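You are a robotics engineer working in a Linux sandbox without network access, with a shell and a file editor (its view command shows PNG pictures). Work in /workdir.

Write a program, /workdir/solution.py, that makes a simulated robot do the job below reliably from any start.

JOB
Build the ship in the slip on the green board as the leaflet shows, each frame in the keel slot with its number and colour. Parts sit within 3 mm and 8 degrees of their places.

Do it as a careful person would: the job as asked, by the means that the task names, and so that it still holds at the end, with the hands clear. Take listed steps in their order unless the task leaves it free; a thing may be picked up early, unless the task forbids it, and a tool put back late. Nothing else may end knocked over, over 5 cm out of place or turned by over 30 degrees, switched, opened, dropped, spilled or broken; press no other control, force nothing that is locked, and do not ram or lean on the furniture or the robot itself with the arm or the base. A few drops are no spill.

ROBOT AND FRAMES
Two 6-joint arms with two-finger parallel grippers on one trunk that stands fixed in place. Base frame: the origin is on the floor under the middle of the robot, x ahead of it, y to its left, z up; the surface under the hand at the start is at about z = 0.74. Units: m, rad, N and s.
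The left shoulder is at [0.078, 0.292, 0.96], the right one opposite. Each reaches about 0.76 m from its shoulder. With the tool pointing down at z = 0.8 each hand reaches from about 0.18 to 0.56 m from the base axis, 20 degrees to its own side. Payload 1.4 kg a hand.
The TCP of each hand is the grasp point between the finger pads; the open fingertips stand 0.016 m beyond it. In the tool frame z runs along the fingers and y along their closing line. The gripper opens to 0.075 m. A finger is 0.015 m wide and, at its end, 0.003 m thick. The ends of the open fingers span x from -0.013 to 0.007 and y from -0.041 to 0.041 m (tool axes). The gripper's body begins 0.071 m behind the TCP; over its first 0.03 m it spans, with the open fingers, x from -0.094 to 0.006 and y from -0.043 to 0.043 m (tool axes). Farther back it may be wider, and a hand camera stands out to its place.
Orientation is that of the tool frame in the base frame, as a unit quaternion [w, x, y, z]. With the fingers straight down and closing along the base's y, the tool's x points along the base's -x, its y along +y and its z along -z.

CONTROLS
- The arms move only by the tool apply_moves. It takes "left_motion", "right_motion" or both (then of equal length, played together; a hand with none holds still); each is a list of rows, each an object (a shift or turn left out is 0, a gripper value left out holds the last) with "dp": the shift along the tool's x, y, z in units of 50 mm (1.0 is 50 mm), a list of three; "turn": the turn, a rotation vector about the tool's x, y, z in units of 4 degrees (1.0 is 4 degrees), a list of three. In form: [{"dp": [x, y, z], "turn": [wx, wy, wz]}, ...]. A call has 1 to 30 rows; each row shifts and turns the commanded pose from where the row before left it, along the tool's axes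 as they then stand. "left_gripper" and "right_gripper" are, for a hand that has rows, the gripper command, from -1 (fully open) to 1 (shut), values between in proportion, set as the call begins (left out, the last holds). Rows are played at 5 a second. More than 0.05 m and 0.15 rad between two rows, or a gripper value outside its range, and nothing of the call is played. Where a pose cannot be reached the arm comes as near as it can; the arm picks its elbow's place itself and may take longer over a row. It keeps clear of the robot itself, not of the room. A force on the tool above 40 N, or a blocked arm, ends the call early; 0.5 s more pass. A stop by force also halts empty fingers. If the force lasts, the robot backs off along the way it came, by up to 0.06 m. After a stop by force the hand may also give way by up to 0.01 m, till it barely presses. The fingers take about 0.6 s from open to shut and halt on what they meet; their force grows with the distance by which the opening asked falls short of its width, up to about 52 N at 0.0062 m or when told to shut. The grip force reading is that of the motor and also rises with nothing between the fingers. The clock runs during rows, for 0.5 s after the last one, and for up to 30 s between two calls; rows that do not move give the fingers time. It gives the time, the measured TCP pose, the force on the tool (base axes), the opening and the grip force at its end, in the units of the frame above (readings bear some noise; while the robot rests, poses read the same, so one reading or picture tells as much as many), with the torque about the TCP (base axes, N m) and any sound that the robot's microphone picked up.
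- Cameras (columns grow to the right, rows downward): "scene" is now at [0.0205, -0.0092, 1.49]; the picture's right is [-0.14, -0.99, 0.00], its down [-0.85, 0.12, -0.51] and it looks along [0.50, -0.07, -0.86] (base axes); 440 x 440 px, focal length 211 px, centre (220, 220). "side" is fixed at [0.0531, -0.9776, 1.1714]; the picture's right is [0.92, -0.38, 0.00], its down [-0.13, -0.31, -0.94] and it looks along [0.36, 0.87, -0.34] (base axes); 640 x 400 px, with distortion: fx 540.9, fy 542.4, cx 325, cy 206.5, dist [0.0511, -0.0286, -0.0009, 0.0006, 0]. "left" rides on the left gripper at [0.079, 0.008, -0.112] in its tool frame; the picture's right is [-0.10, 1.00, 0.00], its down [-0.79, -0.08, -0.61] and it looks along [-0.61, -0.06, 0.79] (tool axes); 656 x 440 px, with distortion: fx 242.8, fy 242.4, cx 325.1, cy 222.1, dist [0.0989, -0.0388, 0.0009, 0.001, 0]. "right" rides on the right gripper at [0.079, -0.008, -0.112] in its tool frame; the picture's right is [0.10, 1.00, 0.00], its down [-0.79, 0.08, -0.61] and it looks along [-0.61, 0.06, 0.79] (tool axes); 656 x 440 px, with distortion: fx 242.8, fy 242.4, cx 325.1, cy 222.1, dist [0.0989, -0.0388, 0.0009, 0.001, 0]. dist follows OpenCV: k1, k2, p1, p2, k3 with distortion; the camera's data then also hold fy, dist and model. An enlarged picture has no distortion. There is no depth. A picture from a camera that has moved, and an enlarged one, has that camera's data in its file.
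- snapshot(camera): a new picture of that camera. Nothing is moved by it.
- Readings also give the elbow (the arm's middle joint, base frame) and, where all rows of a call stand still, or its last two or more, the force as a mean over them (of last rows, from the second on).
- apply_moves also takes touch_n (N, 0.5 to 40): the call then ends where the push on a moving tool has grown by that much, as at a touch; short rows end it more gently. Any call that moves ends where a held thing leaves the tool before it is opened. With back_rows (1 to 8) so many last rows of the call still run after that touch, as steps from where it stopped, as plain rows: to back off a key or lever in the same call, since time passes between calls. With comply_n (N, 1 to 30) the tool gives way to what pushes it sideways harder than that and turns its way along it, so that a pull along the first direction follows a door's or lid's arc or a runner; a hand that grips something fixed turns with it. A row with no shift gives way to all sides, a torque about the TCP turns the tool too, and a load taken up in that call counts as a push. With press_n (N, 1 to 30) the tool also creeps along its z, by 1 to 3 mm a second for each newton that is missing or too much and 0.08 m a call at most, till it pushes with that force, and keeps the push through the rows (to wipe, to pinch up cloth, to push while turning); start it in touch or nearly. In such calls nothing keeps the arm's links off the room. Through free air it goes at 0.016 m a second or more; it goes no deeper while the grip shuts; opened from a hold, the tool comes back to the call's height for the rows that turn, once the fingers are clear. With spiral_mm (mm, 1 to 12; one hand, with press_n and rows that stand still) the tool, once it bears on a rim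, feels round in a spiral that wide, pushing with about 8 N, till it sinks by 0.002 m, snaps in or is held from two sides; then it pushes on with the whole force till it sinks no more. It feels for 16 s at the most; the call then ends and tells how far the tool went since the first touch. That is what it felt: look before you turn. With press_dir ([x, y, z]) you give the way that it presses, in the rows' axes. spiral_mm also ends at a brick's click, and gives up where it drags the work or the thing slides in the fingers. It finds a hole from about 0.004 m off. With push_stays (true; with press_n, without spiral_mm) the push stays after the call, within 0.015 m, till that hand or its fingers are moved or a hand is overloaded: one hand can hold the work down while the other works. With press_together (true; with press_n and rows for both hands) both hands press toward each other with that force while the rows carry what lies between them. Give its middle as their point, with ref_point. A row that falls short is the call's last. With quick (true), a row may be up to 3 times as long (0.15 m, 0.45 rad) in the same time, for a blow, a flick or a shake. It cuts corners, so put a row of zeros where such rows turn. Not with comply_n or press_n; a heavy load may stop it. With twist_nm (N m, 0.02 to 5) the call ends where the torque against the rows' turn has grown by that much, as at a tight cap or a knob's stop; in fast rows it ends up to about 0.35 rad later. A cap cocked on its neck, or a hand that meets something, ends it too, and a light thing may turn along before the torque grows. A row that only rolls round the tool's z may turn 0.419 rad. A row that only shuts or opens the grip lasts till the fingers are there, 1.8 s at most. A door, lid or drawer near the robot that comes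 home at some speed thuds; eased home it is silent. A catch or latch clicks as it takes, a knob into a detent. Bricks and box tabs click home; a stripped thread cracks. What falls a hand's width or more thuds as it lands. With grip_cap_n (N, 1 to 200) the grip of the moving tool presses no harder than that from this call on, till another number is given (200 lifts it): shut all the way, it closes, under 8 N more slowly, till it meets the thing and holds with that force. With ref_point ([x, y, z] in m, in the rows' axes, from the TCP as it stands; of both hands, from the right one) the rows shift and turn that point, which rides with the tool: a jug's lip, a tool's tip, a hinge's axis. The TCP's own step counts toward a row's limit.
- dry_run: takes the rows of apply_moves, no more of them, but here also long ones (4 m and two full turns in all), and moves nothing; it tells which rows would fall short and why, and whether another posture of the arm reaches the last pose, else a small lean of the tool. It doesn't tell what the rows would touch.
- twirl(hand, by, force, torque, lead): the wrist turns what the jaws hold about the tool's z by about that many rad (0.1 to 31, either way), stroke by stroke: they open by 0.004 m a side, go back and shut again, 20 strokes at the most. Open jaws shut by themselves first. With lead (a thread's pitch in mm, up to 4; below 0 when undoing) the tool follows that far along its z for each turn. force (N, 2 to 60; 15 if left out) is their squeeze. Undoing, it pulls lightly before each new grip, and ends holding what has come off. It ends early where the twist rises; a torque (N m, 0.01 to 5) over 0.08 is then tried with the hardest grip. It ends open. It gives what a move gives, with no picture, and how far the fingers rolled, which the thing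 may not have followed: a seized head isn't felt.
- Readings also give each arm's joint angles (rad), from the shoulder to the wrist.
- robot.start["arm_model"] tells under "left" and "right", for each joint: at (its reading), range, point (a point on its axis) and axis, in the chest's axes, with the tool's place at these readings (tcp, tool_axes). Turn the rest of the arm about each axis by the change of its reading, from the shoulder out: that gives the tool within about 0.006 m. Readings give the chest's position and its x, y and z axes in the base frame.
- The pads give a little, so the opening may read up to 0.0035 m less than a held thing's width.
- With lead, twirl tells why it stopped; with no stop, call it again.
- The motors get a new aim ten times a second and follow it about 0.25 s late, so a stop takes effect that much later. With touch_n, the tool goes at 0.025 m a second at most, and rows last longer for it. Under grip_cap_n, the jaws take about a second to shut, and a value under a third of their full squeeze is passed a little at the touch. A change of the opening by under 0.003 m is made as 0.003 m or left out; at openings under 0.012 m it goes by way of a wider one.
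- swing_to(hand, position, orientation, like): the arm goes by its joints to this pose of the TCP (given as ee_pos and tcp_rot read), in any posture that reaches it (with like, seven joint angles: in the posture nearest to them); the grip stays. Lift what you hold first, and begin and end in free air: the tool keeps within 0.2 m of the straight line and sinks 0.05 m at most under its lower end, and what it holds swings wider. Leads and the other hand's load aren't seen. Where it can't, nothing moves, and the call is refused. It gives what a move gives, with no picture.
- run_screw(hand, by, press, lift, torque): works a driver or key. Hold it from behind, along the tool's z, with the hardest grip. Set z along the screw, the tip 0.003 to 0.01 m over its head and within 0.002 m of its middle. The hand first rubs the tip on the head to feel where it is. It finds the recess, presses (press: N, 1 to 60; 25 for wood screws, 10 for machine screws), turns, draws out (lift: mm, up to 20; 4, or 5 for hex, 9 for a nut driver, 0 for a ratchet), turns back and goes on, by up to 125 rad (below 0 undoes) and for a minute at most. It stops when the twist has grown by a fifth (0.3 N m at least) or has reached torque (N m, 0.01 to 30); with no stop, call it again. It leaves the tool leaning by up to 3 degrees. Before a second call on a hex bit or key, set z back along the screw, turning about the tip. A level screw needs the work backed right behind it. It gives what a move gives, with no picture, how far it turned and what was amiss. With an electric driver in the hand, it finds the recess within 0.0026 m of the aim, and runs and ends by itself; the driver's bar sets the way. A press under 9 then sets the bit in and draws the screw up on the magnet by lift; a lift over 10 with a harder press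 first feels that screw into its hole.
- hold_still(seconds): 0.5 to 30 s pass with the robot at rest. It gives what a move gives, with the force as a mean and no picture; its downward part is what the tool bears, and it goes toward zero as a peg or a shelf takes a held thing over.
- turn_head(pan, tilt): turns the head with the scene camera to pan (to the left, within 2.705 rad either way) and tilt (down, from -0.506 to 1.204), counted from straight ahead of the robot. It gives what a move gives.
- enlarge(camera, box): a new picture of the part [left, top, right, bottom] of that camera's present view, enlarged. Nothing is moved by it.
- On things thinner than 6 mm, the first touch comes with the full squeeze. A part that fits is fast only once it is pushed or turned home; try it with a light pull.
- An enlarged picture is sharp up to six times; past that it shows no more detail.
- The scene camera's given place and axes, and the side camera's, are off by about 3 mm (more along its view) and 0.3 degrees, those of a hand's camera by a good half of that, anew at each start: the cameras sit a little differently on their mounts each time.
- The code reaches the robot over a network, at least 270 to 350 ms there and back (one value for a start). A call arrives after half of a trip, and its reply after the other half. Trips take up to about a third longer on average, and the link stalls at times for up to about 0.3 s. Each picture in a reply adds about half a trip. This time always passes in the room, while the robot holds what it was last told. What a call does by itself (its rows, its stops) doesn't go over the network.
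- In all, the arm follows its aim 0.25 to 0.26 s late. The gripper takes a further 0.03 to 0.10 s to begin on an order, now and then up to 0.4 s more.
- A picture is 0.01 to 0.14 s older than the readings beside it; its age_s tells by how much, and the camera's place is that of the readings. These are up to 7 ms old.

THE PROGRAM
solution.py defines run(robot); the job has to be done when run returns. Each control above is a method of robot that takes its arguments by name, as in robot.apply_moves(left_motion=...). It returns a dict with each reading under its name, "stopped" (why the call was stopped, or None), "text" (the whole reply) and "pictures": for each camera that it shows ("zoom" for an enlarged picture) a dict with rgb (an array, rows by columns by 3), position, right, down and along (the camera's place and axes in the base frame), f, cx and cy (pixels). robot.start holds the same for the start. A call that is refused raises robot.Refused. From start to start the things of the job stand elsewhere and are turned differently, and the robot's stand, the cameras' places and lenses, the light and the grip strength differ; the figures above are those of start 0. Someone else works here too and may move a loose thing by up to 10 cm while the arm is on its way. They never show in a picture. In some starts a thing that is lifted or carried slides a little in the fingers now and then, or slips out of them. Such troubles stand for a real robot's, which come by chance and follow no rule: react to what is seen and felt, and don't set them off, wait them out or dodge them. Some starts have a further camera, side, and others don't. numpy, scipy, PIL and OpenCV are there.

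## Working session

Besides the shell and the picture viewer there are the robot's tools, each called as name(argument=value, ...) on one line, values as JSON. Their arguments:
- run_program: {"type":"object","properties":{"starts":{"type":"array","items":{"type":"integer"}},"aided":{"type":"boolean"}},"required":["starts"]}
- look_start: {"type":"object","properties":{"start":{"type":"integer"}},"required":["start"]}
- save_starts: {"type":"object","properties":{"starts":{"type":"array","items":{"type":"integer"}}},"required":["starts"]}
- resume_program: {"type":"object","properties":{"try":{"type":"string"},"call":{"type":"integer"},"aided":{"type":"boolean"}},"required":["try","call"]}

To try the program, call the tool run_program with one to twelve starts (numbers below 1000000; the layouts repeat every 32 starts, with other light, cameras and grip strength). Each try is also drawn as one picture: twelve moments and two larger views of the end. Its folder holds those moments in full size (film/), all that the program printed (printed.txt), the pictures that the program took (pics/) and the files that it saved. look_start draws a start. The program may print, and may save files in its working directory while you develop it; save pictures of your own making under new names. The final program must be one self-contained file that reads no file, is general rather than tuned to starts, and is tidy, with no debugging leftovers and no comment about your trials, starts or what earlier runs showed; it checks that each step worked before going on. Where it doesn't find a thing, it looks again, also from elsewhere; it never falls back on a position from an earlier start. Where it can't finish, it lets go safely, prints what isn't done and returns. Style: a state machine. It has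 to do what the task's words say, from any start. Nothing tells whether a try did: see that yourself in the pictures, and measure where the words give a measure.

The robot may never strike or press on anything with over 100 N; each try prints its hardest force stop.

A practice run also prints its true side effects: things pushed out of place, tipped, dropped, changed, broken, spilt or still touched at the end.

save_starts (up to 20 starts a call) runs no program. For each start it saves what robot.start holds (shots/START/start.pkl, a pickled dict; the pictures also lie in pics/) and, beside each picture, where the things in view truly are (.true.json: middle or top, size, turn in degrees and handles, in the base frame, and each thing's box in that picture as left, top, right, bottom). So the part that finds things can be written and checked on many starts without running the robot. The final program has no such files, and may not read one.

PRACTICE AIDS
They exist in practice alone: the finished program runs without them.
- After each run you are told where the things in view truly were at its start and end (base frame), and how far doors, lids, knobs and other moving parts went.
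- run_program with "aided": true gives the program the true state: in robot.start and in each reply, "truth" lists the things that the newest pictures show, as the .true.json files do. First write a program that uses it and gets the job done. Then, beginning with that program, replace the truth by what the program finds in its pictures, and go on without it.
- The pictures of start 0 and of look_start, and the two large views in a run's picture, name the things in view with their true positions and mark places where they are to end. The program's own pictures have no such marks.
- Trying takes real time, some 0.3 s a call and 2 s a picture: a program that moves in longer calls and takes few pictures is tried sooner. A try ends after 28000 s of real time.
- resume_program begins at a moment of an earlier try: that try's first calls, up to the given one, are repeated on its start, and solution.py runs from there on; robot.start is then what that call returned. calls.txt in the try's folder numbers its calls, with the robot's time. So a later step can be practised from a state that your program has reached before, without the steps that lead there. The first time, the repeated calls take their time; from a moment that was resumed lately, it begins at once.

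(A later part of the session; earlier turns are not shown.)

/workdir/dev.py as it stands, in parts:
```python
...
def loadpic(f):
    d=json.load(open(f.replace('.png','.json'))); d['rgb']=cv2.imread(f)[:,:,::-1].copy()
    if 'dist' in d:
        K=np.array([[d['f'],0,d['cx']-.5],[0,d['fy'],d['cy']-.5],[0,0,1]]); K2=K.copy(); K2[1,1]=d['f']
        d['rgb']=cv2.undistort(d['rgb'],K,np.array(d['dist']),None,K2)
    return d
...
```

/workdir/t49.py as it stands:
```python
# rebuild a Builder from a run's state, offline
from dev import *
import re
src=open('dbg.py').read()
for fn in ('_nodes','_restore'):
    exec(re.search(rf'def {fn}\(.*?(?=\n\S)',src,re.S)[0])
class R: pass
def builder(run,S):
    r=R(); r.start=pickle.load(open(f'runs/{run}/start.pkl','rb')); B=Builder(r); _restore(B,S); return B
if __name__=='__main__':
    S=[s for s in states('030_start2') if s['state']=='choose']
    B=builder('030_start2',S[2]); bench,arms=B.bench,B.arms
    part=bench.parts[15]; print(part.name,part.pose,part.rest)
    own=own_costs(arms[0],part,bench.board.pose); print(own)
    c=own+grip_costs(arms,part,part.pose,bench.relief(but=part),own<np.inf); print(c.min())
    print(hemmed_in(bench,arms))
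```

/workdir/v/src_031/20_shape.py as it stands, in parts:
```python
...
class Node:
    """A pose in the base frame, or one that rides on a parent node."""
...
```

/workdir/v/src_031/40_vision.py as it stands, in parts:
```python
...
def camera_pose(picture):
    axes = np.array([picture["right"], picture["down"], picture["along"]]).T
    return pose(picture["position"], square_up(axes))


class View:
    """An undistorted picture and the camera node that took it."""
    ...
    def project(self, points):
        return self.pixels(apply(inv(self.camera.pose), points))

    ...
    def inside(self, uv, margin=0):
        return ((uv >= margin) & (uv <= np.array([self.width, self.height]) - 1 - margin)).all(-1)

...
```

```bash
cd /workdir && grep -n -A3 "comb near cask" runs/031_start24/log.txt | grep merit | head -24 | tr '\n' ';' | sed 's/  */ /g'; grep "plan near cask" runs/031_start24/log.txt; awk '/approach near cask/{p=3} p>0{print; p--}' runs/031_start24/log.txt | cut -c1-120,200-400 | head -6; python3 - <<'EOF'
from t49 import *
out=[]
for f in sorted(glob.glob('runs/031_start24/pics/*zoom.png'))[:60]:
    d=loadpic(f)
    v=View(d,Node(camera_pose(d)))
    P=np.array([[.56,.119,.747]])
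    uv=v.project(P)[0]; dist=norm(P[0]-d['position'])
    if v.inside(uv[None],25)[0] and d['f']/dist>700:
        print(f,uv,d['f']/dist)
        x,y=np.rint(uv).astype(int); im=cv2.copyMakeBorder(d['rgb'][:,:,::-1],60,60,60,60,0)[y:y+120,x:x+120]
        out.append(cv2.resize(im,None,fx=2.5,fy=2.5,interpolation=cv2.INTER_CUBIC))
cv2.imwrite('v/a.png',np.hstack(out[:5]))
EOF
```

```text
65- merit 0.84 [551. 116.2 755.8] tilt 11;69- merit 0.85 [563. 115.6 748. ] tilt 97;73- merit 0.93 [529.1 19.4 755. ] tilt 0;77- merit 0.93 [529.1 19.4 755. ] tilt 0;81- merit 0.93 [529.1 19.4 755. ] tilt 0;85- merit 0.93 [529.1 19.4 755. ] tilt 0;89- merit 0.93 [529.1 19.4 755. ] tilt 0;93- merit 0.93 [529.1 19.4 755. ] tilt 0;97- merit 0.93 [529.1 19.4 755. ] tilt 0;101- merit 0.93 [529.1 19.4 755. ] tilt 0;105- merit 0.93 [529.1 19.4 755. ] tilt 0;537- merit 0.79 [562.8 115.8 746.9] tilt 90;541- merit 0.95 [559.7 115. 750.1] tilt 1;545- merit 0.95 [559.7 115. 750.1] tilt 2;549- merit 0.95 [559.7 115. 750.2] tilt 2;553- merit 0.95 [559.7 115. 750.2] tilt 2;557- merit 0.95 [559.7 115. 750.2] tilt 3;561- merit 0.95 [559.7 115. 750.3] tilt 3;565- merit 0.95 [559.7 115. 750.3] tilt 3;569- merit 0.95 [559.7 115. 750.3] tilt 3;573- merit 0.95 [559.7 115. 750.3] tilt 4;577- merit 0.95 [559.7 115. 750.4] tilt 4;588- merit 0.87 [558.2 115.2 750.6] tilt 7;592- merit 0.97 [558.9 114.8 750.7] tilt 9;   plan near cask left cost 5.3 spot [ 0.   0.  16.5] lean 21 to aft deck [-25. -53.   4.]
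   plan near cask left cost 7.4 spot [ 0.   0.  16.5] lean -0 to aft deck [-25. -53.   4.]
   plan near cask left cost 10.8 spot [-0.   0.  16.5] lean 49 to aft deck [-25. -53.   4.]
   plan near cask left cost 8.5 spot [ 0.   0.  16.5] lean 21 to aft deck [-25. -53.   4.]
   plan near cask left cost 10.9 spot [ 0.   0.  16.5] lean -21 to aft deck [-25. -53.   4.]
   plan near cask left cost 11.0 spot [ 0.   0.  16.5] lean 21 to aft deck [-25. -53.   4.]
   plan near cask left cost 10.7 spot [ 0.   0.  16.5] lean 28 to aft deck [-25. -53.   4.]
[540 t=1168 real=2055 cpu=197] approach near cask
   f224 v2 tool[-0.6 -1.3 -1.4][-0.5  0.2  0.3] st 0.72/915 | near cask 0.00/196 [ 1.2 -0.1 -0. ][ 0.  0. -0.]
[543 t=1172 real=2060 cpu=198] seek near cask
[592 t=1304 real=2204 cpu=241] approach near cask
   f236 v2 tool[ 0.6 -3.2  1.2][-0.2  0.3 -0.1] st 0.51/1367 | near cask 0.08/110 [ 1.6  5.6 -0.6][17.4  5.4  0. ]
[596 t=1312 real=2211 cpu=242] seek near cask
runs/031_start24/pics/013_zoom.png [199.57 236.5 ] 1232.1477920672405
runs/031_start24/pics/050_zoom.png [621.02  30.87] 1406.059283189741
runs/031_start24/pics/051_zoom.png [497.8   42.77] 798.6891061442801
runs/031_start24/pics/058_zoom.png [200.07 157.74] 1487.9001872079705
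runs/031_start24/pics/059_zoom.png [248.01 126.46] 954.485960710448
runs/031_start24/pics/075_zoom.png [ 32.17 357.62] 1161.54909690781
runs/031_start24/pics/082_zoom.png [349.78 225.57] 1559.697028752651
runs/031_start24/pics/083_zoom.png [329.67 153.63] 889.5595869856147
runs/031_start24/pics/085_zoom.png [246.46 266.55] 1444.7165214859658
runs/031_start24/pics/086_zoom.png [268.22 178.79] 830.0956686598553
runs/031_start24/pics/092_zoom.png [ 28.23 365.78] 1148.9837284344876
```

View /workdir/v/a.png

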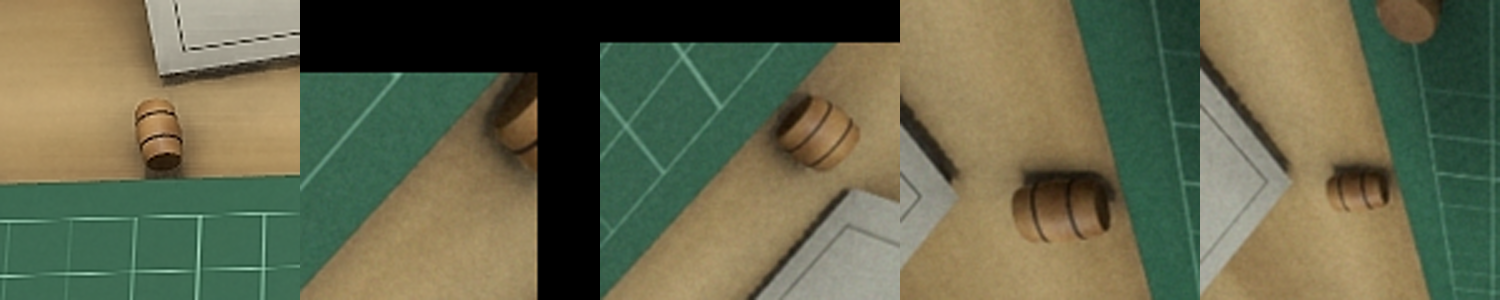

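```bash
cd /workdir && wc -l src/*.py dbg.py && cat src/80_build.py
```

```text
   113 src/10_base.py
   148 src/20_shape.py
   301 src/30_kit.py
   331 src/40_vision.py
   245 src/50_arm.py
   115 src/55_room.py
   111 src/60_find.py
   133 src/65_bench.py
   159 src/70_plan.py
   406 src/80_build.py
   130 dbg.py
  2192 total

# ----------------------------------------------------------------------------- the state machine

class Builder:
    """Builds the ship. Each state is a method that does one step, checks it, and returns the next state."""
    MOST_FAILURES = 7

    def __init__(self, robot):
        self.robot = robot
        self.bench = Workbench(robot)
        self.arms = [Arm(robot, hand) for hand in HANDS]
        self.arm = self.part = self.plan = None
        self.anchor = None                  # the held part's pose in the hand; None while the hand is empty
        self.aim = np.zeros((2, 3))         # how far beside their places the held part's two ends are aimed
        self.fetched = []                   # parts that were brought into reach ahead of their turn
        self.mishaps = 0

    def run(self):
        state = self.prepare
        while state:
            try:
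                state = state()
            except (Trouble, self.robot.Refused) as trouble:
                print(f"{state.__name__}: {trouble}")
                self.mishaps += 1
                state = self.recover if self.mishaps < 60 else None
        missing = [part.name for part in self.bench.parts if not part.seated]
        print("Not done: " + ", ".join(missing) if missing else "The ship is built.")

    # --- states

    def prepare(self):
        for arm in self.arms:
            arm.swing(arm.park_pose())
            arm.set_fingers(Arm.FULL_OPENING)
            arm.parked = True
        return self.survey

    def survey(self):
        self.park(self.arms)
        self.bench.survey(self.bench.overview())
        return self.choose

    def choose(self):
        waiting = [part for part in self.bench.parts if not part.seated]
        if not waiting or waiting[0].failures >= self.MOST_FAILURES:
            return self.finish
        untouched = len(waiting) == len(self.bench.parts)
        for part in waiting if untouched else waiting[:1]:
            if part.merit < SURE and part.unsearched:
                self.part = part
                return self.comb
        early = hemmed_in(self.bench, self.arms, self.fetched) if untouched else None
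        self.part = early or waiting[0]
        if not self.part.found:
            return self.seek
        self.plan = make_plan(self.bench, self.arms, self.part, aside=bool(early))
        self.take(self.plan.arm)
        return self.approach if self.arm.calibrated else self.calibrate

    def calibrate(self):
        """Learns from a few looks at the board where the hand and its camera truly are."""
        arm, bench = self.arm, self.bench
        for x, y, z, yaw, lean in [(0.3, 0.14, 0.96, 0, 5), (0.32, 0.2, 0.92, -50, 5), (0.34, 0.02, 0.92, 35, 20)]:
            y = arm.side * y + 0.5 * bench.board.pose[1, 3]
            self.go(arm, pose((x, y, z), tool_turn(arm.side * yaw * DEG, lean * DEG)), Arm.FULL_OPENING)
            view, bodies = arm.view(), bench.bodies() + arm.fingers
            if not arm.calibrated:
                match_colours(view, bodies, arm.tool, arm.doubt())
            free = {arm.tool: leeway(0.004, 1 * DEG), arm.camera: leeway(0.0015, 0)}
            fit = Fit([view], bodies, bench.landmarks + arm.fingers, free, [0.01, 0.004, 0.002, 0.001], 60)
            if fit.support(bench.landmarks)[0] > 0.42:
                arm.trust(fit.covariance(arm.tool))
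                arm.calibrated = True
            else:
                fit.undo()
        if not arm.calibrated:
            raise Trouble(f"the {arm.hand} camera does not make out the board")
        return self.choose

    def approach(self):
        """Goes to just over the part and finds it in the hand's camera."""
        part, plan = self.part, self.plan
        self.go(self.arm, self.hover(), plan.width + SPARE)
        before, seen = part.pose, self.look_at_loose(0.003)
        if seen:
            part.merit = max(part.merit, SURE)
            if pose_gap(before, part.pose)[0] > 0.008:
                return self.choose
        part.tried.append(part.pose @ plan.grip)
        return self.grasp if seen else self.seek

    def grasp(self):
        arm, part, plan = self.arm, self.part, self.plan
        arm.lower(part.pose @ plan.grip)
        if not self.look_at_loose(0.0015):
            arm.lift(0.045)
            return self.seek
        goal = raised(part.pose @ plan.grip, -0.0015 * bool(part.rest))
        if pose_gap(arm.tool.pose, goal)[0] > 0.002:
            arm.lower(goal)
        if pose_gap(arm.tool.pose, goal)[0] > 0.005:
            raise Trouble(f"the fingers do not get down to the {part.name}")
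        arm.set_fingers(0)
        if not self.holds():
            raise Trouble(f"the fingers shut to {arm.width / MM:.1f} mm on the {part.name}")
        part.hang_on(arm.tool)
        self.anchor = part.local = squeezed(part, plan.grip)
        self.aim = np.zeros((2, 3))
        if self.depth() > 0:
            self.look_at_load(slack=1)
            return self.work_in
        arm.lift(0.035)
        self.look_at_load(slack=1, with_place=False)
        return self.carry

    def carry(self):
        self.aim = np.zeros((2, 3))
        self.go(self.arm, raised(self.tool_at(self.plan.place.gates[0]), 0.012))
        self.look_at_load(slack=1)
        return self.line_up

    def line_up(self):
        """Brings the part to just over its place."""
        gate = self.plan.place.gates[0]
        self.aim[:] = self.bias() + self.groping(0)
        for attempt in range(8):
            self.arm.lower(self.tool_at(gate))
            self.look_at_load()
            if norm((self.gaps() - self.aim)[:, :2], axis=1).max() < 0.001 + 0.0003 * attempt:
                return self.work_in
        raise Trouble(f"the {self.part.name} cannot be lined up")

    def work_in(self):
        """Lowers the part from gate to gate. Where it lands on a rim, it is lifted a little and aimed anew.

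        Once its place has caught it, lifting could pull the ship apart: it is only pushed, and then let go.
        """
        arm, gates = self.arm, self.plan.place.gates
        allowed = np.array(gates[1:]) * MM + 0.003 + 0.0012 * self.part.long
        level = pushes = hops = trim = 0
        offset = self.groping(0)
        for _ in range(40):
            gaps = self.gaps() - offset
            across = norm(gaps[:, :2], axis=1).max()
            before, level = level, 1 + (gaps[:, 2] < allowed).all(1).sum()
            if across > 0.007:
                break
            if level == len(gates) or (self.caught() and level <= before and pushes >= 2):
                return self.release
            if level > before:
                pushes = hops = 0
                arm.glide(self.pressed(level, 0, gaps), Arm.CREEP)
            elif self.caught() or (level == before and not pushes and across < 0.0012):
                pushes += 1
                arm.glide(self.pressed(level, pushes, gaps), Arm.CREEP)
            else:
                pushes, hops = 0, hops + 1
                in_slot = self.part.is_frame and level > 1
                trim = np.clip(0.7 * trim - 0.4 * gaps, -0.002, 0.002) * (1, not in_slot, 0)
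                offset = self.groping(hops)
                self.aim = self.bias() + offset + trim
                top = raised(self.tool_at(gates[level - 1]), 0.010 if level == 1 else 0.004)
                arm.descend(top, self.tool_at(gates[level]))
            self.look_at_load()
        raise Trouble(f"the {self.part.name} does not go in")

    def release(self):
        arm, part, place = self.arm, self.part, self.plan.place
        arm.play(arm.eased())
        arm.set_fingers(self.plan.width + SPARE)
        part.hang_on(place.host)
        self.anchor, part.astray = None, False
        arm.lift(self.hover()[2, 3] - arm.tool.pose[2, 3] + 0.005)
        return self.check

    def check(self):
        """Looks whether the part is where it was meant to be put."""
        part, place = self.part, self.plan.place
        part.local = place.local
        if not self.look_at_loose(0.0015):
            return self.seek
        if place.host is part.host:
            middle = pose(part.shape.middle)
            shift, turn = pose_gap(part.local @ middle, place.local @ middle)
            if shift > 0.0035 or turn > 7 * DEG:
                raise Trouble(f"the {part.name} sits {shift / MM:.1f} mm and {turn / DEG:.1f} degrees off")
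            part.local, part.seated = part.local if part.is_frame else part.seat, True
        elif part is not next(part for part in self.bench.parts if not part.seated):
            self.fetched.append(part)
        return self.choose

    def seek(self):
        """Starts the search for a part that is not where it was thought to be."""
        part = self.part
        part.hang_on(self.bench.board)
        part.merit, part.astray, part.failures = 0, True, part.failures + 1
        return self.survey

    def comb(self):
        """Looks for the part with a hand's camera, at the next of the spots where it may be."""
        bench, part = self.bench, self.part
        arm, T = viewpoint(bench, self.arms, part.unsearched[0])
        if arm:
            self.take(arm)
            if not arm.calibrated:
                return self.calibrate
        spot = part.unsearched.pop(0)
        if arm:
            self.go(arm, T, Arm.FULL_OPENING)
            corners = np.c_[spot + bench.PATCH * [(1, 1), (1, -1), (-1, 1), (-1, -1)], np.zeros(4)]
            view = arm.view(apply(bench.board.pose, corners))
            self.look([view], {})
            bench.find(part, view, (spot, bench.PATCH), arm.fingers)
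        return self.choose

    def recover(self):
        """Brings the arm back under control after a step that went wrong."""
        part, arm = self.part, self.arm
        if arm is None:
            return self.prepare
        part.failures += 1
        if self.anchor is not None and self.holds():
            if self.caught():
                return self.release
            arm.lift(max(self.depth(), 0) + 0.017)
            if part.failures > self.MOST_FAILURES + 2:
                return self.let_go
            return self.carry if part.failures % 2 and part.failures < self.MOST_FAILURES else self.set_down
        dropped, self.anchor = self.anchor is not None, None
        if not arm.parked:
            arm.set_fingers(max(arm.width, self.plan.width + SPARE if self.plan else 0))
            arm.lift(0.035)
        return self.seek if dropped else self.choose

    def set_down(self):
        """Gives up this grip: the part is put on the board, to be taken anew."""
        self.plan = self.plan._replace(place=resting_place(self.bench, self.arm, self.part))
        return self.carry

    def let_go(self):
        """The last resort: lowers the part until it is about to touch something, and opens the hand."""
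        arm, part = self.arm, self.part
        skin, drops = np.vstack([arm.skin(arm.width), apply(part.local, part.skin)]), np.arange(0, 0.3, 0.002)
        room = self.bench.relief(but=part).clearance(apply(raised(arm.tool.pose, -drops), skin))
        arm.glide(raised(arm.tool.pose, -drops[np.argmax(room < 0)]), 2 * Arm.CREEP)
        part.hang_on(self.bench.board)
        self.anchor = None
        arm.set_fingers(self.plan.width + SPARE)
        arm.lift(0.045)
        return self.finish

    def finish(self):
        self.park(self.arms)

    # --- moving

    def go(self, arm, T, opening=None):
        """Takes a clear way to a pose, with whatever the hand holds."""
        held = self.part if self.anchor is not None and arm is self.arm else None
        skin = arm.skin(max(arm.width, opening or 0))
        if held:
            skin = np.vstack([skin, apply(held.local, held.skin)])
        goal = arm.linkage.solve(T[None])[0][0]
        if pose_gap(arm.linkage.true_pose(goal), T)[0] > 0.01:
            raise Trouble(f"the {arm.hand} arm cannot reach that far")
        arm.travel(find_path(arm, goal, skin, self.bench.relief(but=held)), 0.7 if held else 1, opening)

    def park(self, arms):
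        for arm in arms:
            if not arm.parked:
                self.go(arm, arm.park_pose())
                arm.parked = True

    def take(self, arm):
        """Makes this the working arm, and gets the other out of its way."""
        self.park([other for other in self.arms if other is not arm])
        self.arm = arm

    def hover(self):
        """The tool's pose straight over its grip on the part, with the fingertips clear of the part."""
        T = self.part.pose @ self.plan.grip
        top = apply(self.part.pose, self.part.skin)[:, 2].max()
        return raised(T, top + 0.015 - apply(T, (0, 0, 0.016))[2])

    def ends(self):
        """The part's leading and trailing end as they are to lie, in the axes of its host."""
        return apply(self.plan.place.local, self.part.ends(self.plan.grip))

    def gaps(self):
        """How far the two ends are from there."""
        return apply(inv(self.plan.place.host.pose) @ self.part.pose, self.part.ends(self.plan.grip)) - self.ends()

    def depth(self):
        """How far the part is below its first gate, if it is over its place."""
        gaps = self.gaps()
        return self.plan.place.gates[0][0] * MM - gaps[:, 2].min() if norm(gaps[:, :2], axis=1).max() < 0.012 else -1

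    def caught(self):
        return self.depth() > 0 and self.gaps()[:, 2].max() < self.plan.place.caught * MM

    def bias(self):
        """A part that touches down is shoved outward by the yielding arm, so it is aimed a little inward."""
        return 0.001 * self.arm.inward() @ self.plan.place.host.pose[:3, :3] * (1, 1, 0)

    def groping(self, misses):
        """Where to try for the way in after so many misses. A frame tends to look nearer to the camera than it is."""
        if not self.part.is_frame:
            return RNG.normal(0, np.clip(misses - 3, 0, 5) * 0.00017, 3) * (1, 1, 0)
        to_camera = (inv(self.plan.place.host.pose) @ self.arm.tool.pose)[:3, 0] * (1, 1, 0)
        return unit(to_camera) * MM * np.take([0.7, 0.7, 1.5, 2.3, 0.7, 3.2, -0.5, 2.3, 4.2, -1.7], misses, mode="wrap")

    def tool_at(self, gate):
        """The tool's pose that holds the part over its place, with its two ends at the gate's heights."""
        place, shifts = self.plan.place, self.aim + np.outer(gate, (0, 0, MM))
        return place.host.pose @ moving_ends(self.ends(), shifts) @ place.local @ inv(self.part.local)

    def pressed(self, level, pushes, gaps):
        """The tool's aim for pressing the part through a gate. It slants inward, or the part would wedge itself."""
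        gates = np.array(self.plan.place.gates) * MM
        lead = min(0.2 * np.min(gates[level - 1] - gates[level]), 0.003) * (level == len(gates) - 1)
        down = max(0.002 + 0.003 * pushes - np.max(gaps[:, 2] - gates[level]), 0)
        return shifted(self.tool_at(gates[level] / MM), (lead + min(0.002 * pushes, 0.005 - lead)) * self.arm.inward() - (0, 0, down))

    def holds(self):
        return max(self.plan.width - 0.007, 0.0008) < self.arm.width < self.plan.width + 0.003

    # --- looking

    def look(self, views, subjects, reach=0.0):
        """Fits the tool, and the subjects within their leeway, to the hand's view and any further ones.

        After a long move, or if the view shows too little that stands still, the hand's whole picture is added.
        """
        bench, arm = self.bench, self.arm
        steady = bench.landmarks + [part for part in bench.parts if part.seated]
        watched = steady + [part for part in subjects if part not in steady]
        free = {view.camera: leeway(0.0005, 0.03 * DEG) for view in views if view.camera is not arm.camera}
        free[bench.slip] = leeway((0.0005, 0.0005, 0), (0, 0, 0.15 * DEG))
        for host in (part for part in bench.parts if part.seated and part in (bench.parts[0], self.part.host)):
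            host.local, free[host] = host.seat, host.play()
        for wide in (False, True)[arm.fresh:]:
            reaches = [max(reach, 0.008 if wide else 0.004), 0.003, 0.0015]
            doubt = arm.doubt() * (2 if wide and not arm.fresh else 1)
            own = views[:1] + ([arm.view()] if wide else [])
            fit = Fit(own + views[1:], bench.bodies() + arm.fingers, watched, {arm.tool: doubt, **free, **subjects}, reaches, 40)
            support, count = fit.support(steady, own)
            if support > (0.3 if wide else 0.45) and support * count > 40:
                arm.trust(fit.covariance(arm.tool))
                return fit
            fit.undo()
        raise Trouble(f"the {arm.hand} camera does not make out the board")

    def look_at_loose(self, shift):
        """Whether the part is seen where it should be; its pose is set by what is seen."""
        part = self.part
        turn = np.clip(1.5 * shift / part.size, 1 * DEG, 5 * DEG)
        if part.parent is self.bench.board:
            basis = self.bench.resting_leeway(part, shift, turn)
        else:
            basis = part.leeway(shift, turn, part.shape.middle)
        points = np.vstack([apply(part.pose, part.skin), apply(self.arm.tool.pose, (0, 0, 0.016))])
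        views = [self.arm.view(points)]
        return self.look(views, {part: basis}, 4 * shift).support([part], views)[0] > 0.35

    def look_at_load(self, slack=0, with_place=True):
        """Measures how the part lies in the hand and, if asked, where its place is.

        With slack, or if it is not seen where it was, it may have slid in the fingers. A long part swivels
        between the pads, which the head's camera sees better than the hand's.
        """
        arm, part, place = self.arm, self.part, self.plan.place
        if not self.holds():
            raise Trouble(f"the {part.name} has left the hand")
        points = apply(part.pose, part.skin)
        if with_place:
            points = np.vstack([points, apply(place.host.pose @ place.local, part.skin)])
        views = [arm.view(points)] + ([self.bench.head_view(points)] if part.long else [])
        results = []
        for scale in (1 + slack, 8):
            part.local = self.anchor
            fit = self.look(views, {part: part.slippage(scale)}, scale * 0.002 + 0.004 * part.long)
            support, count = fit.support([part], views[:1])
            moved = np.abs(fit.x[fit.spans[part]]).max() * scale > 2 - part.long
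            results.append((support - 0.06 * len(results), part.local, moved or slack))
            if support > 0.5 and not slack:
                break
        support, part.local, moved = max(results, key=lambda result: result[0])
        if support < 0.25 and count > 20:
            part.local = self.anchor
            raise Trouble(f"the {part.name} is not seen in the hand")
        if moved:
            self.anchor = part.local


def squeezed(part, grip):
    """The part's pose in the hand once the fingers have shut and brought it between them."""
    spot, line = apply(grip, PAD), grip[:3, 1]
    if part.round or part.kind.widths is ALL_ROUND:
        line = unit(part.local[1, :3] * (1, 1, 0))
    T = turned_about(apply(part.local, spot), np.cross(part.local[:3, :3] @ line, (0, 1, 0))) @ part.local
    return shifted(T, (0, -apply(T, spot)[1], 0))


def run(robot):
    Builder(robot).run()
```

```bash
cd /workdir && cat src/60_find.py src/65_bench.py
```

```text
# ----------------------------------------------------------------------------- finding

BOARD_LEVEL = 0.745
DOUBTFUL, SURE = 0.7, 1.2                               # merits of a find


def guess_board(view):
    """The pose of the green board to about a centimetre, and how well the picture fits it."""
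    cell = 0.005
    grid = np.stack(np.meshgrid(np.arange(-0.1, 1, cell), np.arange(-1, 1, cell), [BOARD_LEVEL], indexing="ij"), -1)[:, :, 0]
    uv = view.project(grid)
    colour = tint(view.sample(uv))
    green = (colour[..., 1] < -0.2) & (colour[..., 2] < 0.02)
    wood = (colour[..., 1] > 0.05) & (colour[..., 2] < -0.15)
    evidence = (view.inside(uv) * (green - 0.5 * wood)).astype(np.float32)
    x, y = np.ogrid[-0.235:0.2351:cell, -0.46:0.4601:cell]
    on_board = (x > BOARD_X[0] * MM) & (x < BOARD_X[1] * MM) & (np.abs(y) < BOARD_Y[1] * MM)
    pattern = np.where(on_board, 1, -1.0 * (x < BOARD_X[1] * MM + 0.03)).astype(np.float32) / on_board.sum()
    score = cv2.filter2D(evidence, -1, pattern, borderType=cv2.BORDER_CONSTANT)
    return pose(grid[np.unravel_index(np.argmax(score), score.shape)]), score.max()


def joined(tiles):
    """One picture out of enlarged pictures that a camera took from one place."""
    f = tiles[0]["f"]
    lows = np.array([(-tile["cx"], -tile["cy"]) for tile in tiles]) * [[f / tile["f"]] for tile in tiles]
    sizes = np.array([tile["rgb"].shape[1::-1] for tile in tiles]) * [[f / tile["f"]] for tile in tiles]
    origin = lows.min(0)
    size = np.rint((lows + sizes).max(0) - origin).astype(int)
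    rgb = np.zeros((size[1], size[0], 3), np.uint8)
    for tile, low in zip(tiles, lows):
        scale = f / tile["f"]
        warp = np.c_[scale * np.eye(2), low - origin + (scale - 1) / 2]
        cv2.warpAffine(tile["rgb"], warp, size.tolist(), rgb, cv2.INTER_LINEAR, cv2.BORDER_TRANSPARENT)
    return dict(tiles[0], rgb=rgb, cx=-origin[0], cy=-origin[1])


def density(stray, spread):
    spread = np.array(spread, np.float32)
    return np.exp(-0.5 * np.sum((stray / spread) ** 2, -1)) / (15.7 * spread.prod())


class Evidence:
    """Tells where a part's colours would explain a view better than the known bodies do."""
    ODD = 0.03                                           # density of colours that nothing explains

    def __init__(self, view, bodies):
        drawing = Drawing(view, bodies)
        seen = tint(cv2.GaussianBlur(view.rgb, (0, 0), 1.0) / view.gain)
        colours = np.where(drawing.colours.any(1, keepdims=True), drawing.colours, np.float32(BENCH))
        stray, owners = seen - tint(colours)[drawing.face], drawing.owners[drawing.face]
        for index in np.flatnonzero(np.bincount(owners[owners >= 0]) > owners.size / 20):
            stray[owners == index] -= np.median(stray[::3, ::3][owners[::3, ::3] == index], 0)
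        shadow = np.array([0.3, 0, 0], np.float32)
        usual = 0.7 * density(stray, (0.15, 0.06, 0.07)) + 0.3 * density(stray + shadow, (0.35, 0.1, 0.12))
        self.view = view
        self.table = np.dstack([seen, np.log(usual + self.ODD), drawing.nearness]).reshape(-1, 5)

    def gains(self, uv, colours):
        view = self.view
        cell = np.clip(np.rint(uv).astype(int), 0, (view.width - 1, view.height - 1))
        row = self.table[cell[..., 1] * view.width + cell[..., 0]]
        gain = np.log(density(row[..., :3] - colours, (0.33, 0.11, 0.14)) + self.ODD) - row[..., 3]
        return np.clip(gain / 3, -1, 1) * view.inside(uv), row[..., 4]

    def score(self, part, poses, count):
        """For each pose, the share of the part that is seen, less what is belied or runs on beyond it."""
        shape, view, pick = part.shape, self.view, RNG.permutation(len(part.faces))[:count]
        normals = shape.normals[part.faces[pick]]
        colours = tint(shape.colours[part.faces[pick]] * shade(normals @ poses[0, 2, :3])).astype(np.float32)
        T = (inv(view.camera.pose) @ poses).astype(np.float32)
        seen, middle = apply(T, part.surface[pick].astype(np.float32)), apply(T, shape.middle[None])
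        facing = np.maximum(-unit(middle) @ T[:, :3, :3] @ normals.T, 0)[:, 0]
        gains, nearness = self.gains(view.pixels(seen), colours)
        shown = nearness * (seen[..., 2] - 0.003) < 1
        angles = np.arange(12) * np.pi / 6
        ring = 0.55 * norm(shape.high - shape.low) * np.c_[np.cos(angles), np.sin(angles), np.zeros(12)]
        beyond = np.maximum(self.gains(view.pixels(middle + ring), colours.mean(0))[0], 0).mean(1)
        return np.sum(facing * shown * gains, 1) / (facing.sum(1) + 1e-6) - 0.7 * beyond

    def likely_poses(self, part, lay, turns, middle, half):
        """The best few poses, apart from each other, that `lay` makes of places and yaws in a rectangle on the board."""
        size = part.size
        tries = int(np.prod(half) / min(size, 0.1) ** 2 * 4000 / np.clip(turns, 0.1 / size, 16)) + 200
        places = np.c_[middle + half * RNG.uniform(-1, 1, (tries, 2)), RNG.uniform(-np.pi, np.pi, tries)]
        lots = np.array_split(places, 1 + tries // 4000)
        places = places[np.argsort(-np.concatenate([self.score(part, lay(lot, 80), 60) for lot in lots]))[:80]]
        for wobble in (1, 0.6, 0.3):
            shifts = RNG.normal(0, wobble * np.array([size / 20, size / 20, min(0.015 / size, 0.4)]), (12, 80, 3))
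            shifts[0] = 0
            scores = self.score(part, lay((places + shifts).reshape(-1, 3), 400), 300).reshape(12, 80)
            places, scores = (places + shifts)[scores.argmax(0), np.arange(80)], scores.max(0)
        best = []
        for index in np.argsort(-scores):
            gaps = places[best] - places[index]
            if ((norm(gaps[:, :2], axis=1) > size / 4) | ((np.cos(gaps[:, 2] * turns) < 0.8) & (turns <= 4))).all():
                best.append(index)
        return lay(places[best[:5]], 2000)


def over_edge(places):
    """How far points in the board's axes lie outside the board."""
    low, high = np.array([BOARD_X, BOARD_Y]).T * MM
    return np.maximum(low - places[..., :2], places[..., :2] - high).max(-1)


def standing(places):
    """Upright poses in the board's axes for rows of x, y and yaw."""
    heights = -BOARD_THICK * MM * np.clip(over_edge(places) / 0.01, 0, 1)
    return pose(np.c_[places[:, :2], heights], rot(places[:, 2:] * (0, 0, 1)))


class Workbench:
    """What is known to stand on the bench, and how it is found."""
    WHOLE = np.array([-0.035, -0.03]), np.array([0.215, 0.48])     # middle and half sizes, in the board's axes
    PATCHES = np.array(list(itertools.product((-0.14, 0.07), np.linspace(-0.42, 0.38, 5))))
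    PATCH = np.array([0.12, 0.12])                                 # half sizes of what a hand's camera searches at once

    def __init__(self, robot):
        self.robot = robot
        self.board = Body(board_shape(), pose())
        self.slip, self.stands = Body(slip_shape(), pose(), self.board), Body(stands_shape(), pose(), self.board)
        self.landmarks = [self.board, self.slip, self.stands]
        self.backdrop = [Body(bench_shape(), pose(), self.board), Body(SHELF, pose())]
        self.parts = kit(self.slip)
        self.head = None                    # the head's camera, once it has been fitted to the board

    def known_parts(self, but=None):
        return [part for part in self.parts if part.found and part is not but]

    def bodies(self, but=None):
        return self.landmarks + self.backdrop + self.known_parts(but)

    def relief(self, but=None):
        return Relief(self.board.pose, self.landmarks + self.known_parts(but))

    def head_picture(self, box=None):
        whole = [0, 0, *self.robot.start["pictures"]["scene"]["rgb"].shape[1::-1]]
        return self.robot.enlarge(camera="scene", box=box or whole)["pictures"]["zoom"]

    def face_board(self):
        """Turns the head to the board, and places the board roughly."""
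        for pan in (0, -0.6, 0.6):
            self.robot.turn_head(pan=pan, tilt=1.05)
            picture = self.head_picture()
            place, score = guess_board(View(picture, Node(camera_pose(picture))))
            if score > 0.35:
                self.board.local = place
                self.robot.turn_head(pan=float(np.arctan2(place[1, 3], 1)), tilt=1.05)
                return
        raise Trouble("the green board is not in sight")

    def overview(self):
        """A sharp view of the whole board from the head camera, put together from enlarged pieces."""
        if self.head is None:
            self.face_board()
        picture = self.head_picture()
        camera, side = Node(camera_pose(picture)), picture["rgb"].shape[0]
        middle, half = self.WHOLE
        spots = np.c_[middle + half * RNG.uniform(-1, 1, (2000, 2)), RNG.uniform(0, 0.05, 2000)]
        uv = np.clip(View(picture, camera).project(apply(self.board.pose, spots)), 0, side - 1)
        step = int(side / 5.5)
        origin = (uv.min(0) + uv.max(0) - step * np.ceil(np.ptp(uv, axis=0) / step)) // 2
        corners = np.clip(origin + step * np.unique((uv - origin) // step, axis=0), 0, side - step).astype(int)
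        view = View(joined([self.head_picture([*c.tolist(), *(c + step).tolist()]) for c in corners]), camera)
        free = {camera: leeway((0.003, 0.003, 0.005), 0.3 * DEG)}
        free[self.slip if self.head else self.board] = leeway((0.006, 0.006, 0), (0, 0, 0.5 * DEG))
        fit = Fit([view], self.bodies(), [self.board, self.slip], free, [0.015, 0.006, 0.003], 60)
        if min(fit.support([self.board])[0], fit.support([self.slip])[0]) < 0.35:
            raise Trouble("the board and the slip do not look as they should")
        self.head = camera
        return view

    def head_view(self, points):
        return zoomed(self.robot, "scene", self.head, points, 0.16)

    def resting_leeway(self, part, shift, turn):
        """How a part on the board may be off; one that is astray or lies over the board's edge may also be tilted."""
        if part.astray:
            spans = norm((part.shape.high - part.shape.low) * (1 - np.eye(3)), axis=1)
            return part.leeway(shift, np.clip(2 * shift / spans, 1 * DEG, 8 * DEG), part.shape.middle)
        outside = over_edge(apply(part.local, part.shape.corners))
        tilt = 0.3 * DEG + (outside.min() < 0.002 < outside.max() + 0.004) * min(0.005 / part.size, 7 * DEG)
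        pivot = part.shape.middle
        if part.kind.stands and not part.rest:
            tilt, pivot = 1.2 * DEG, np.zeros(3)
        sink = 0.0002 + 0.0015 * (outside.max() > -0.002)
        return part.leeway((shift, shift, sink), (tilt, tilt, turn), pivot, part.pose[:3, :3].T)

    def guesses(self, part, evidence, area, fallen):
        """Yields lots of poses that the part may have, with their odds: in a stand or its seat, upright, on a side."""
        if part.kind.stands:
            poses = self.board.pose @ standing(np.c_[part.kind.stands, np.zeros(len(part.kind.stands))] * MM)
            taken = [other.pose[:3, 3] for other in self.known_parts(but=part)]
            poses = [T for T in poses if all(norm(T[:3, 3] - place) > 0.01 for place in taken)]
            yield 1.35, sorted(poses, key=lambda T: -evidence.score(part, T[None], 2000)[0])[:2]
        if part.astray:
            yield 1.2, [part.host.pose @ part.seat]
        relief = self.relief(but=part) if part.astray and fallen else None
        for index, rest in enumerate(part.rests if fallen else part.rests[:not part.kind.stands]):
            def lay(places, count):
                poses = self.board.pose @ standing(places) @ rest
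                return relief.settled(part, poses, count) if relief else poses
            yield 1 - 0.15 * bool(index), evidence.likely_poses(part, lay, 1 if index else part.kind.turns, *area)

    def find(self, part, view, area=WHOLE, others=(), doubtful=True):
        """Looks in the view for a better place for a loose part. A doubtful or fallen find counts only if asked."""
        bodies = self.bodies(but=part) + list(others)
        evidence, known = Evidence(view, bodies), (part.merit, part.pose)
        results = [known]
        for odds, poses in self.guesses(part, evidence, area, doubtful):
            results += [(odds * merit, T) for merit, T in (self.verify(part, T, evidence, bodies) for T in poses)]
            if max(merit for merit, _ in results) >= SURE:
                break
        best = max(results, key=lambda result: result[0])
        part.merit, T = best if best[0] >= (DOUBTFUL if doubtful else SURE) else known
        if part.kind is CASK and T[0, 2] > 0.5:         # its ends are alike, and the near one is easier to take
            T = T @ turned_about(part.shape.middle, (0, np.pi, 0))
        part.put(T, self.board)
        if part.astray:
            rested = self.relief(but=part).settled(part, T[None], 2000)[0]
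            if norm(apply(rested, part.shape.corners) - apply(T, part.shape.corners), axis=1).max() < 0.004:
                part.put(rested, self.board)

    def verify(self, part, T, evidence, bodies):
        """Fits the part's edges to the view from a guessed pose; gives the merit of the fit and the pose."""
        part.put(T, self.board)
        shift = np.clip(part.size / 25, 0.002, 0.006)
        piece = evidence.view.around(apply(T, part.shape.corners), 40)
        free = {part: self.resting_leeway(part, shift, np.clip(0.004 / part.size, 3 * DEG, 10 * DEG))}
        fit = Fit([piece], bodies + [part], [part], free, [3 * shift, 0.003, 0.002], 30)
        support, score = fit.support()[0], evidence.score(part, part.pose[None], 2000)[0]
        return (support > (0.42 if score > 0.1 else 0.75)) * (support + max(score, 0.1)), part.pose

    def survey(self, view):
        """Looks in the view for all parts that are not yet found for sure, the large ones first."""
        for doubtful in (False, True):
            for part in sorted(self.parts, key=lambda part: (not part.kind.stands, -part.size)):
                if part.merit < SURE and not part.seated:
                    self.find(part, view, doubtful=doubtful)
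        for part in self.parts:
            last = apply(inv(self.board.pose) @ part.pose, part.shape.middle)[:2]
            part.unsearched = [last] * part.found + sorted(self.PATCHES, key=lambda spot: norm(spot - last))
```

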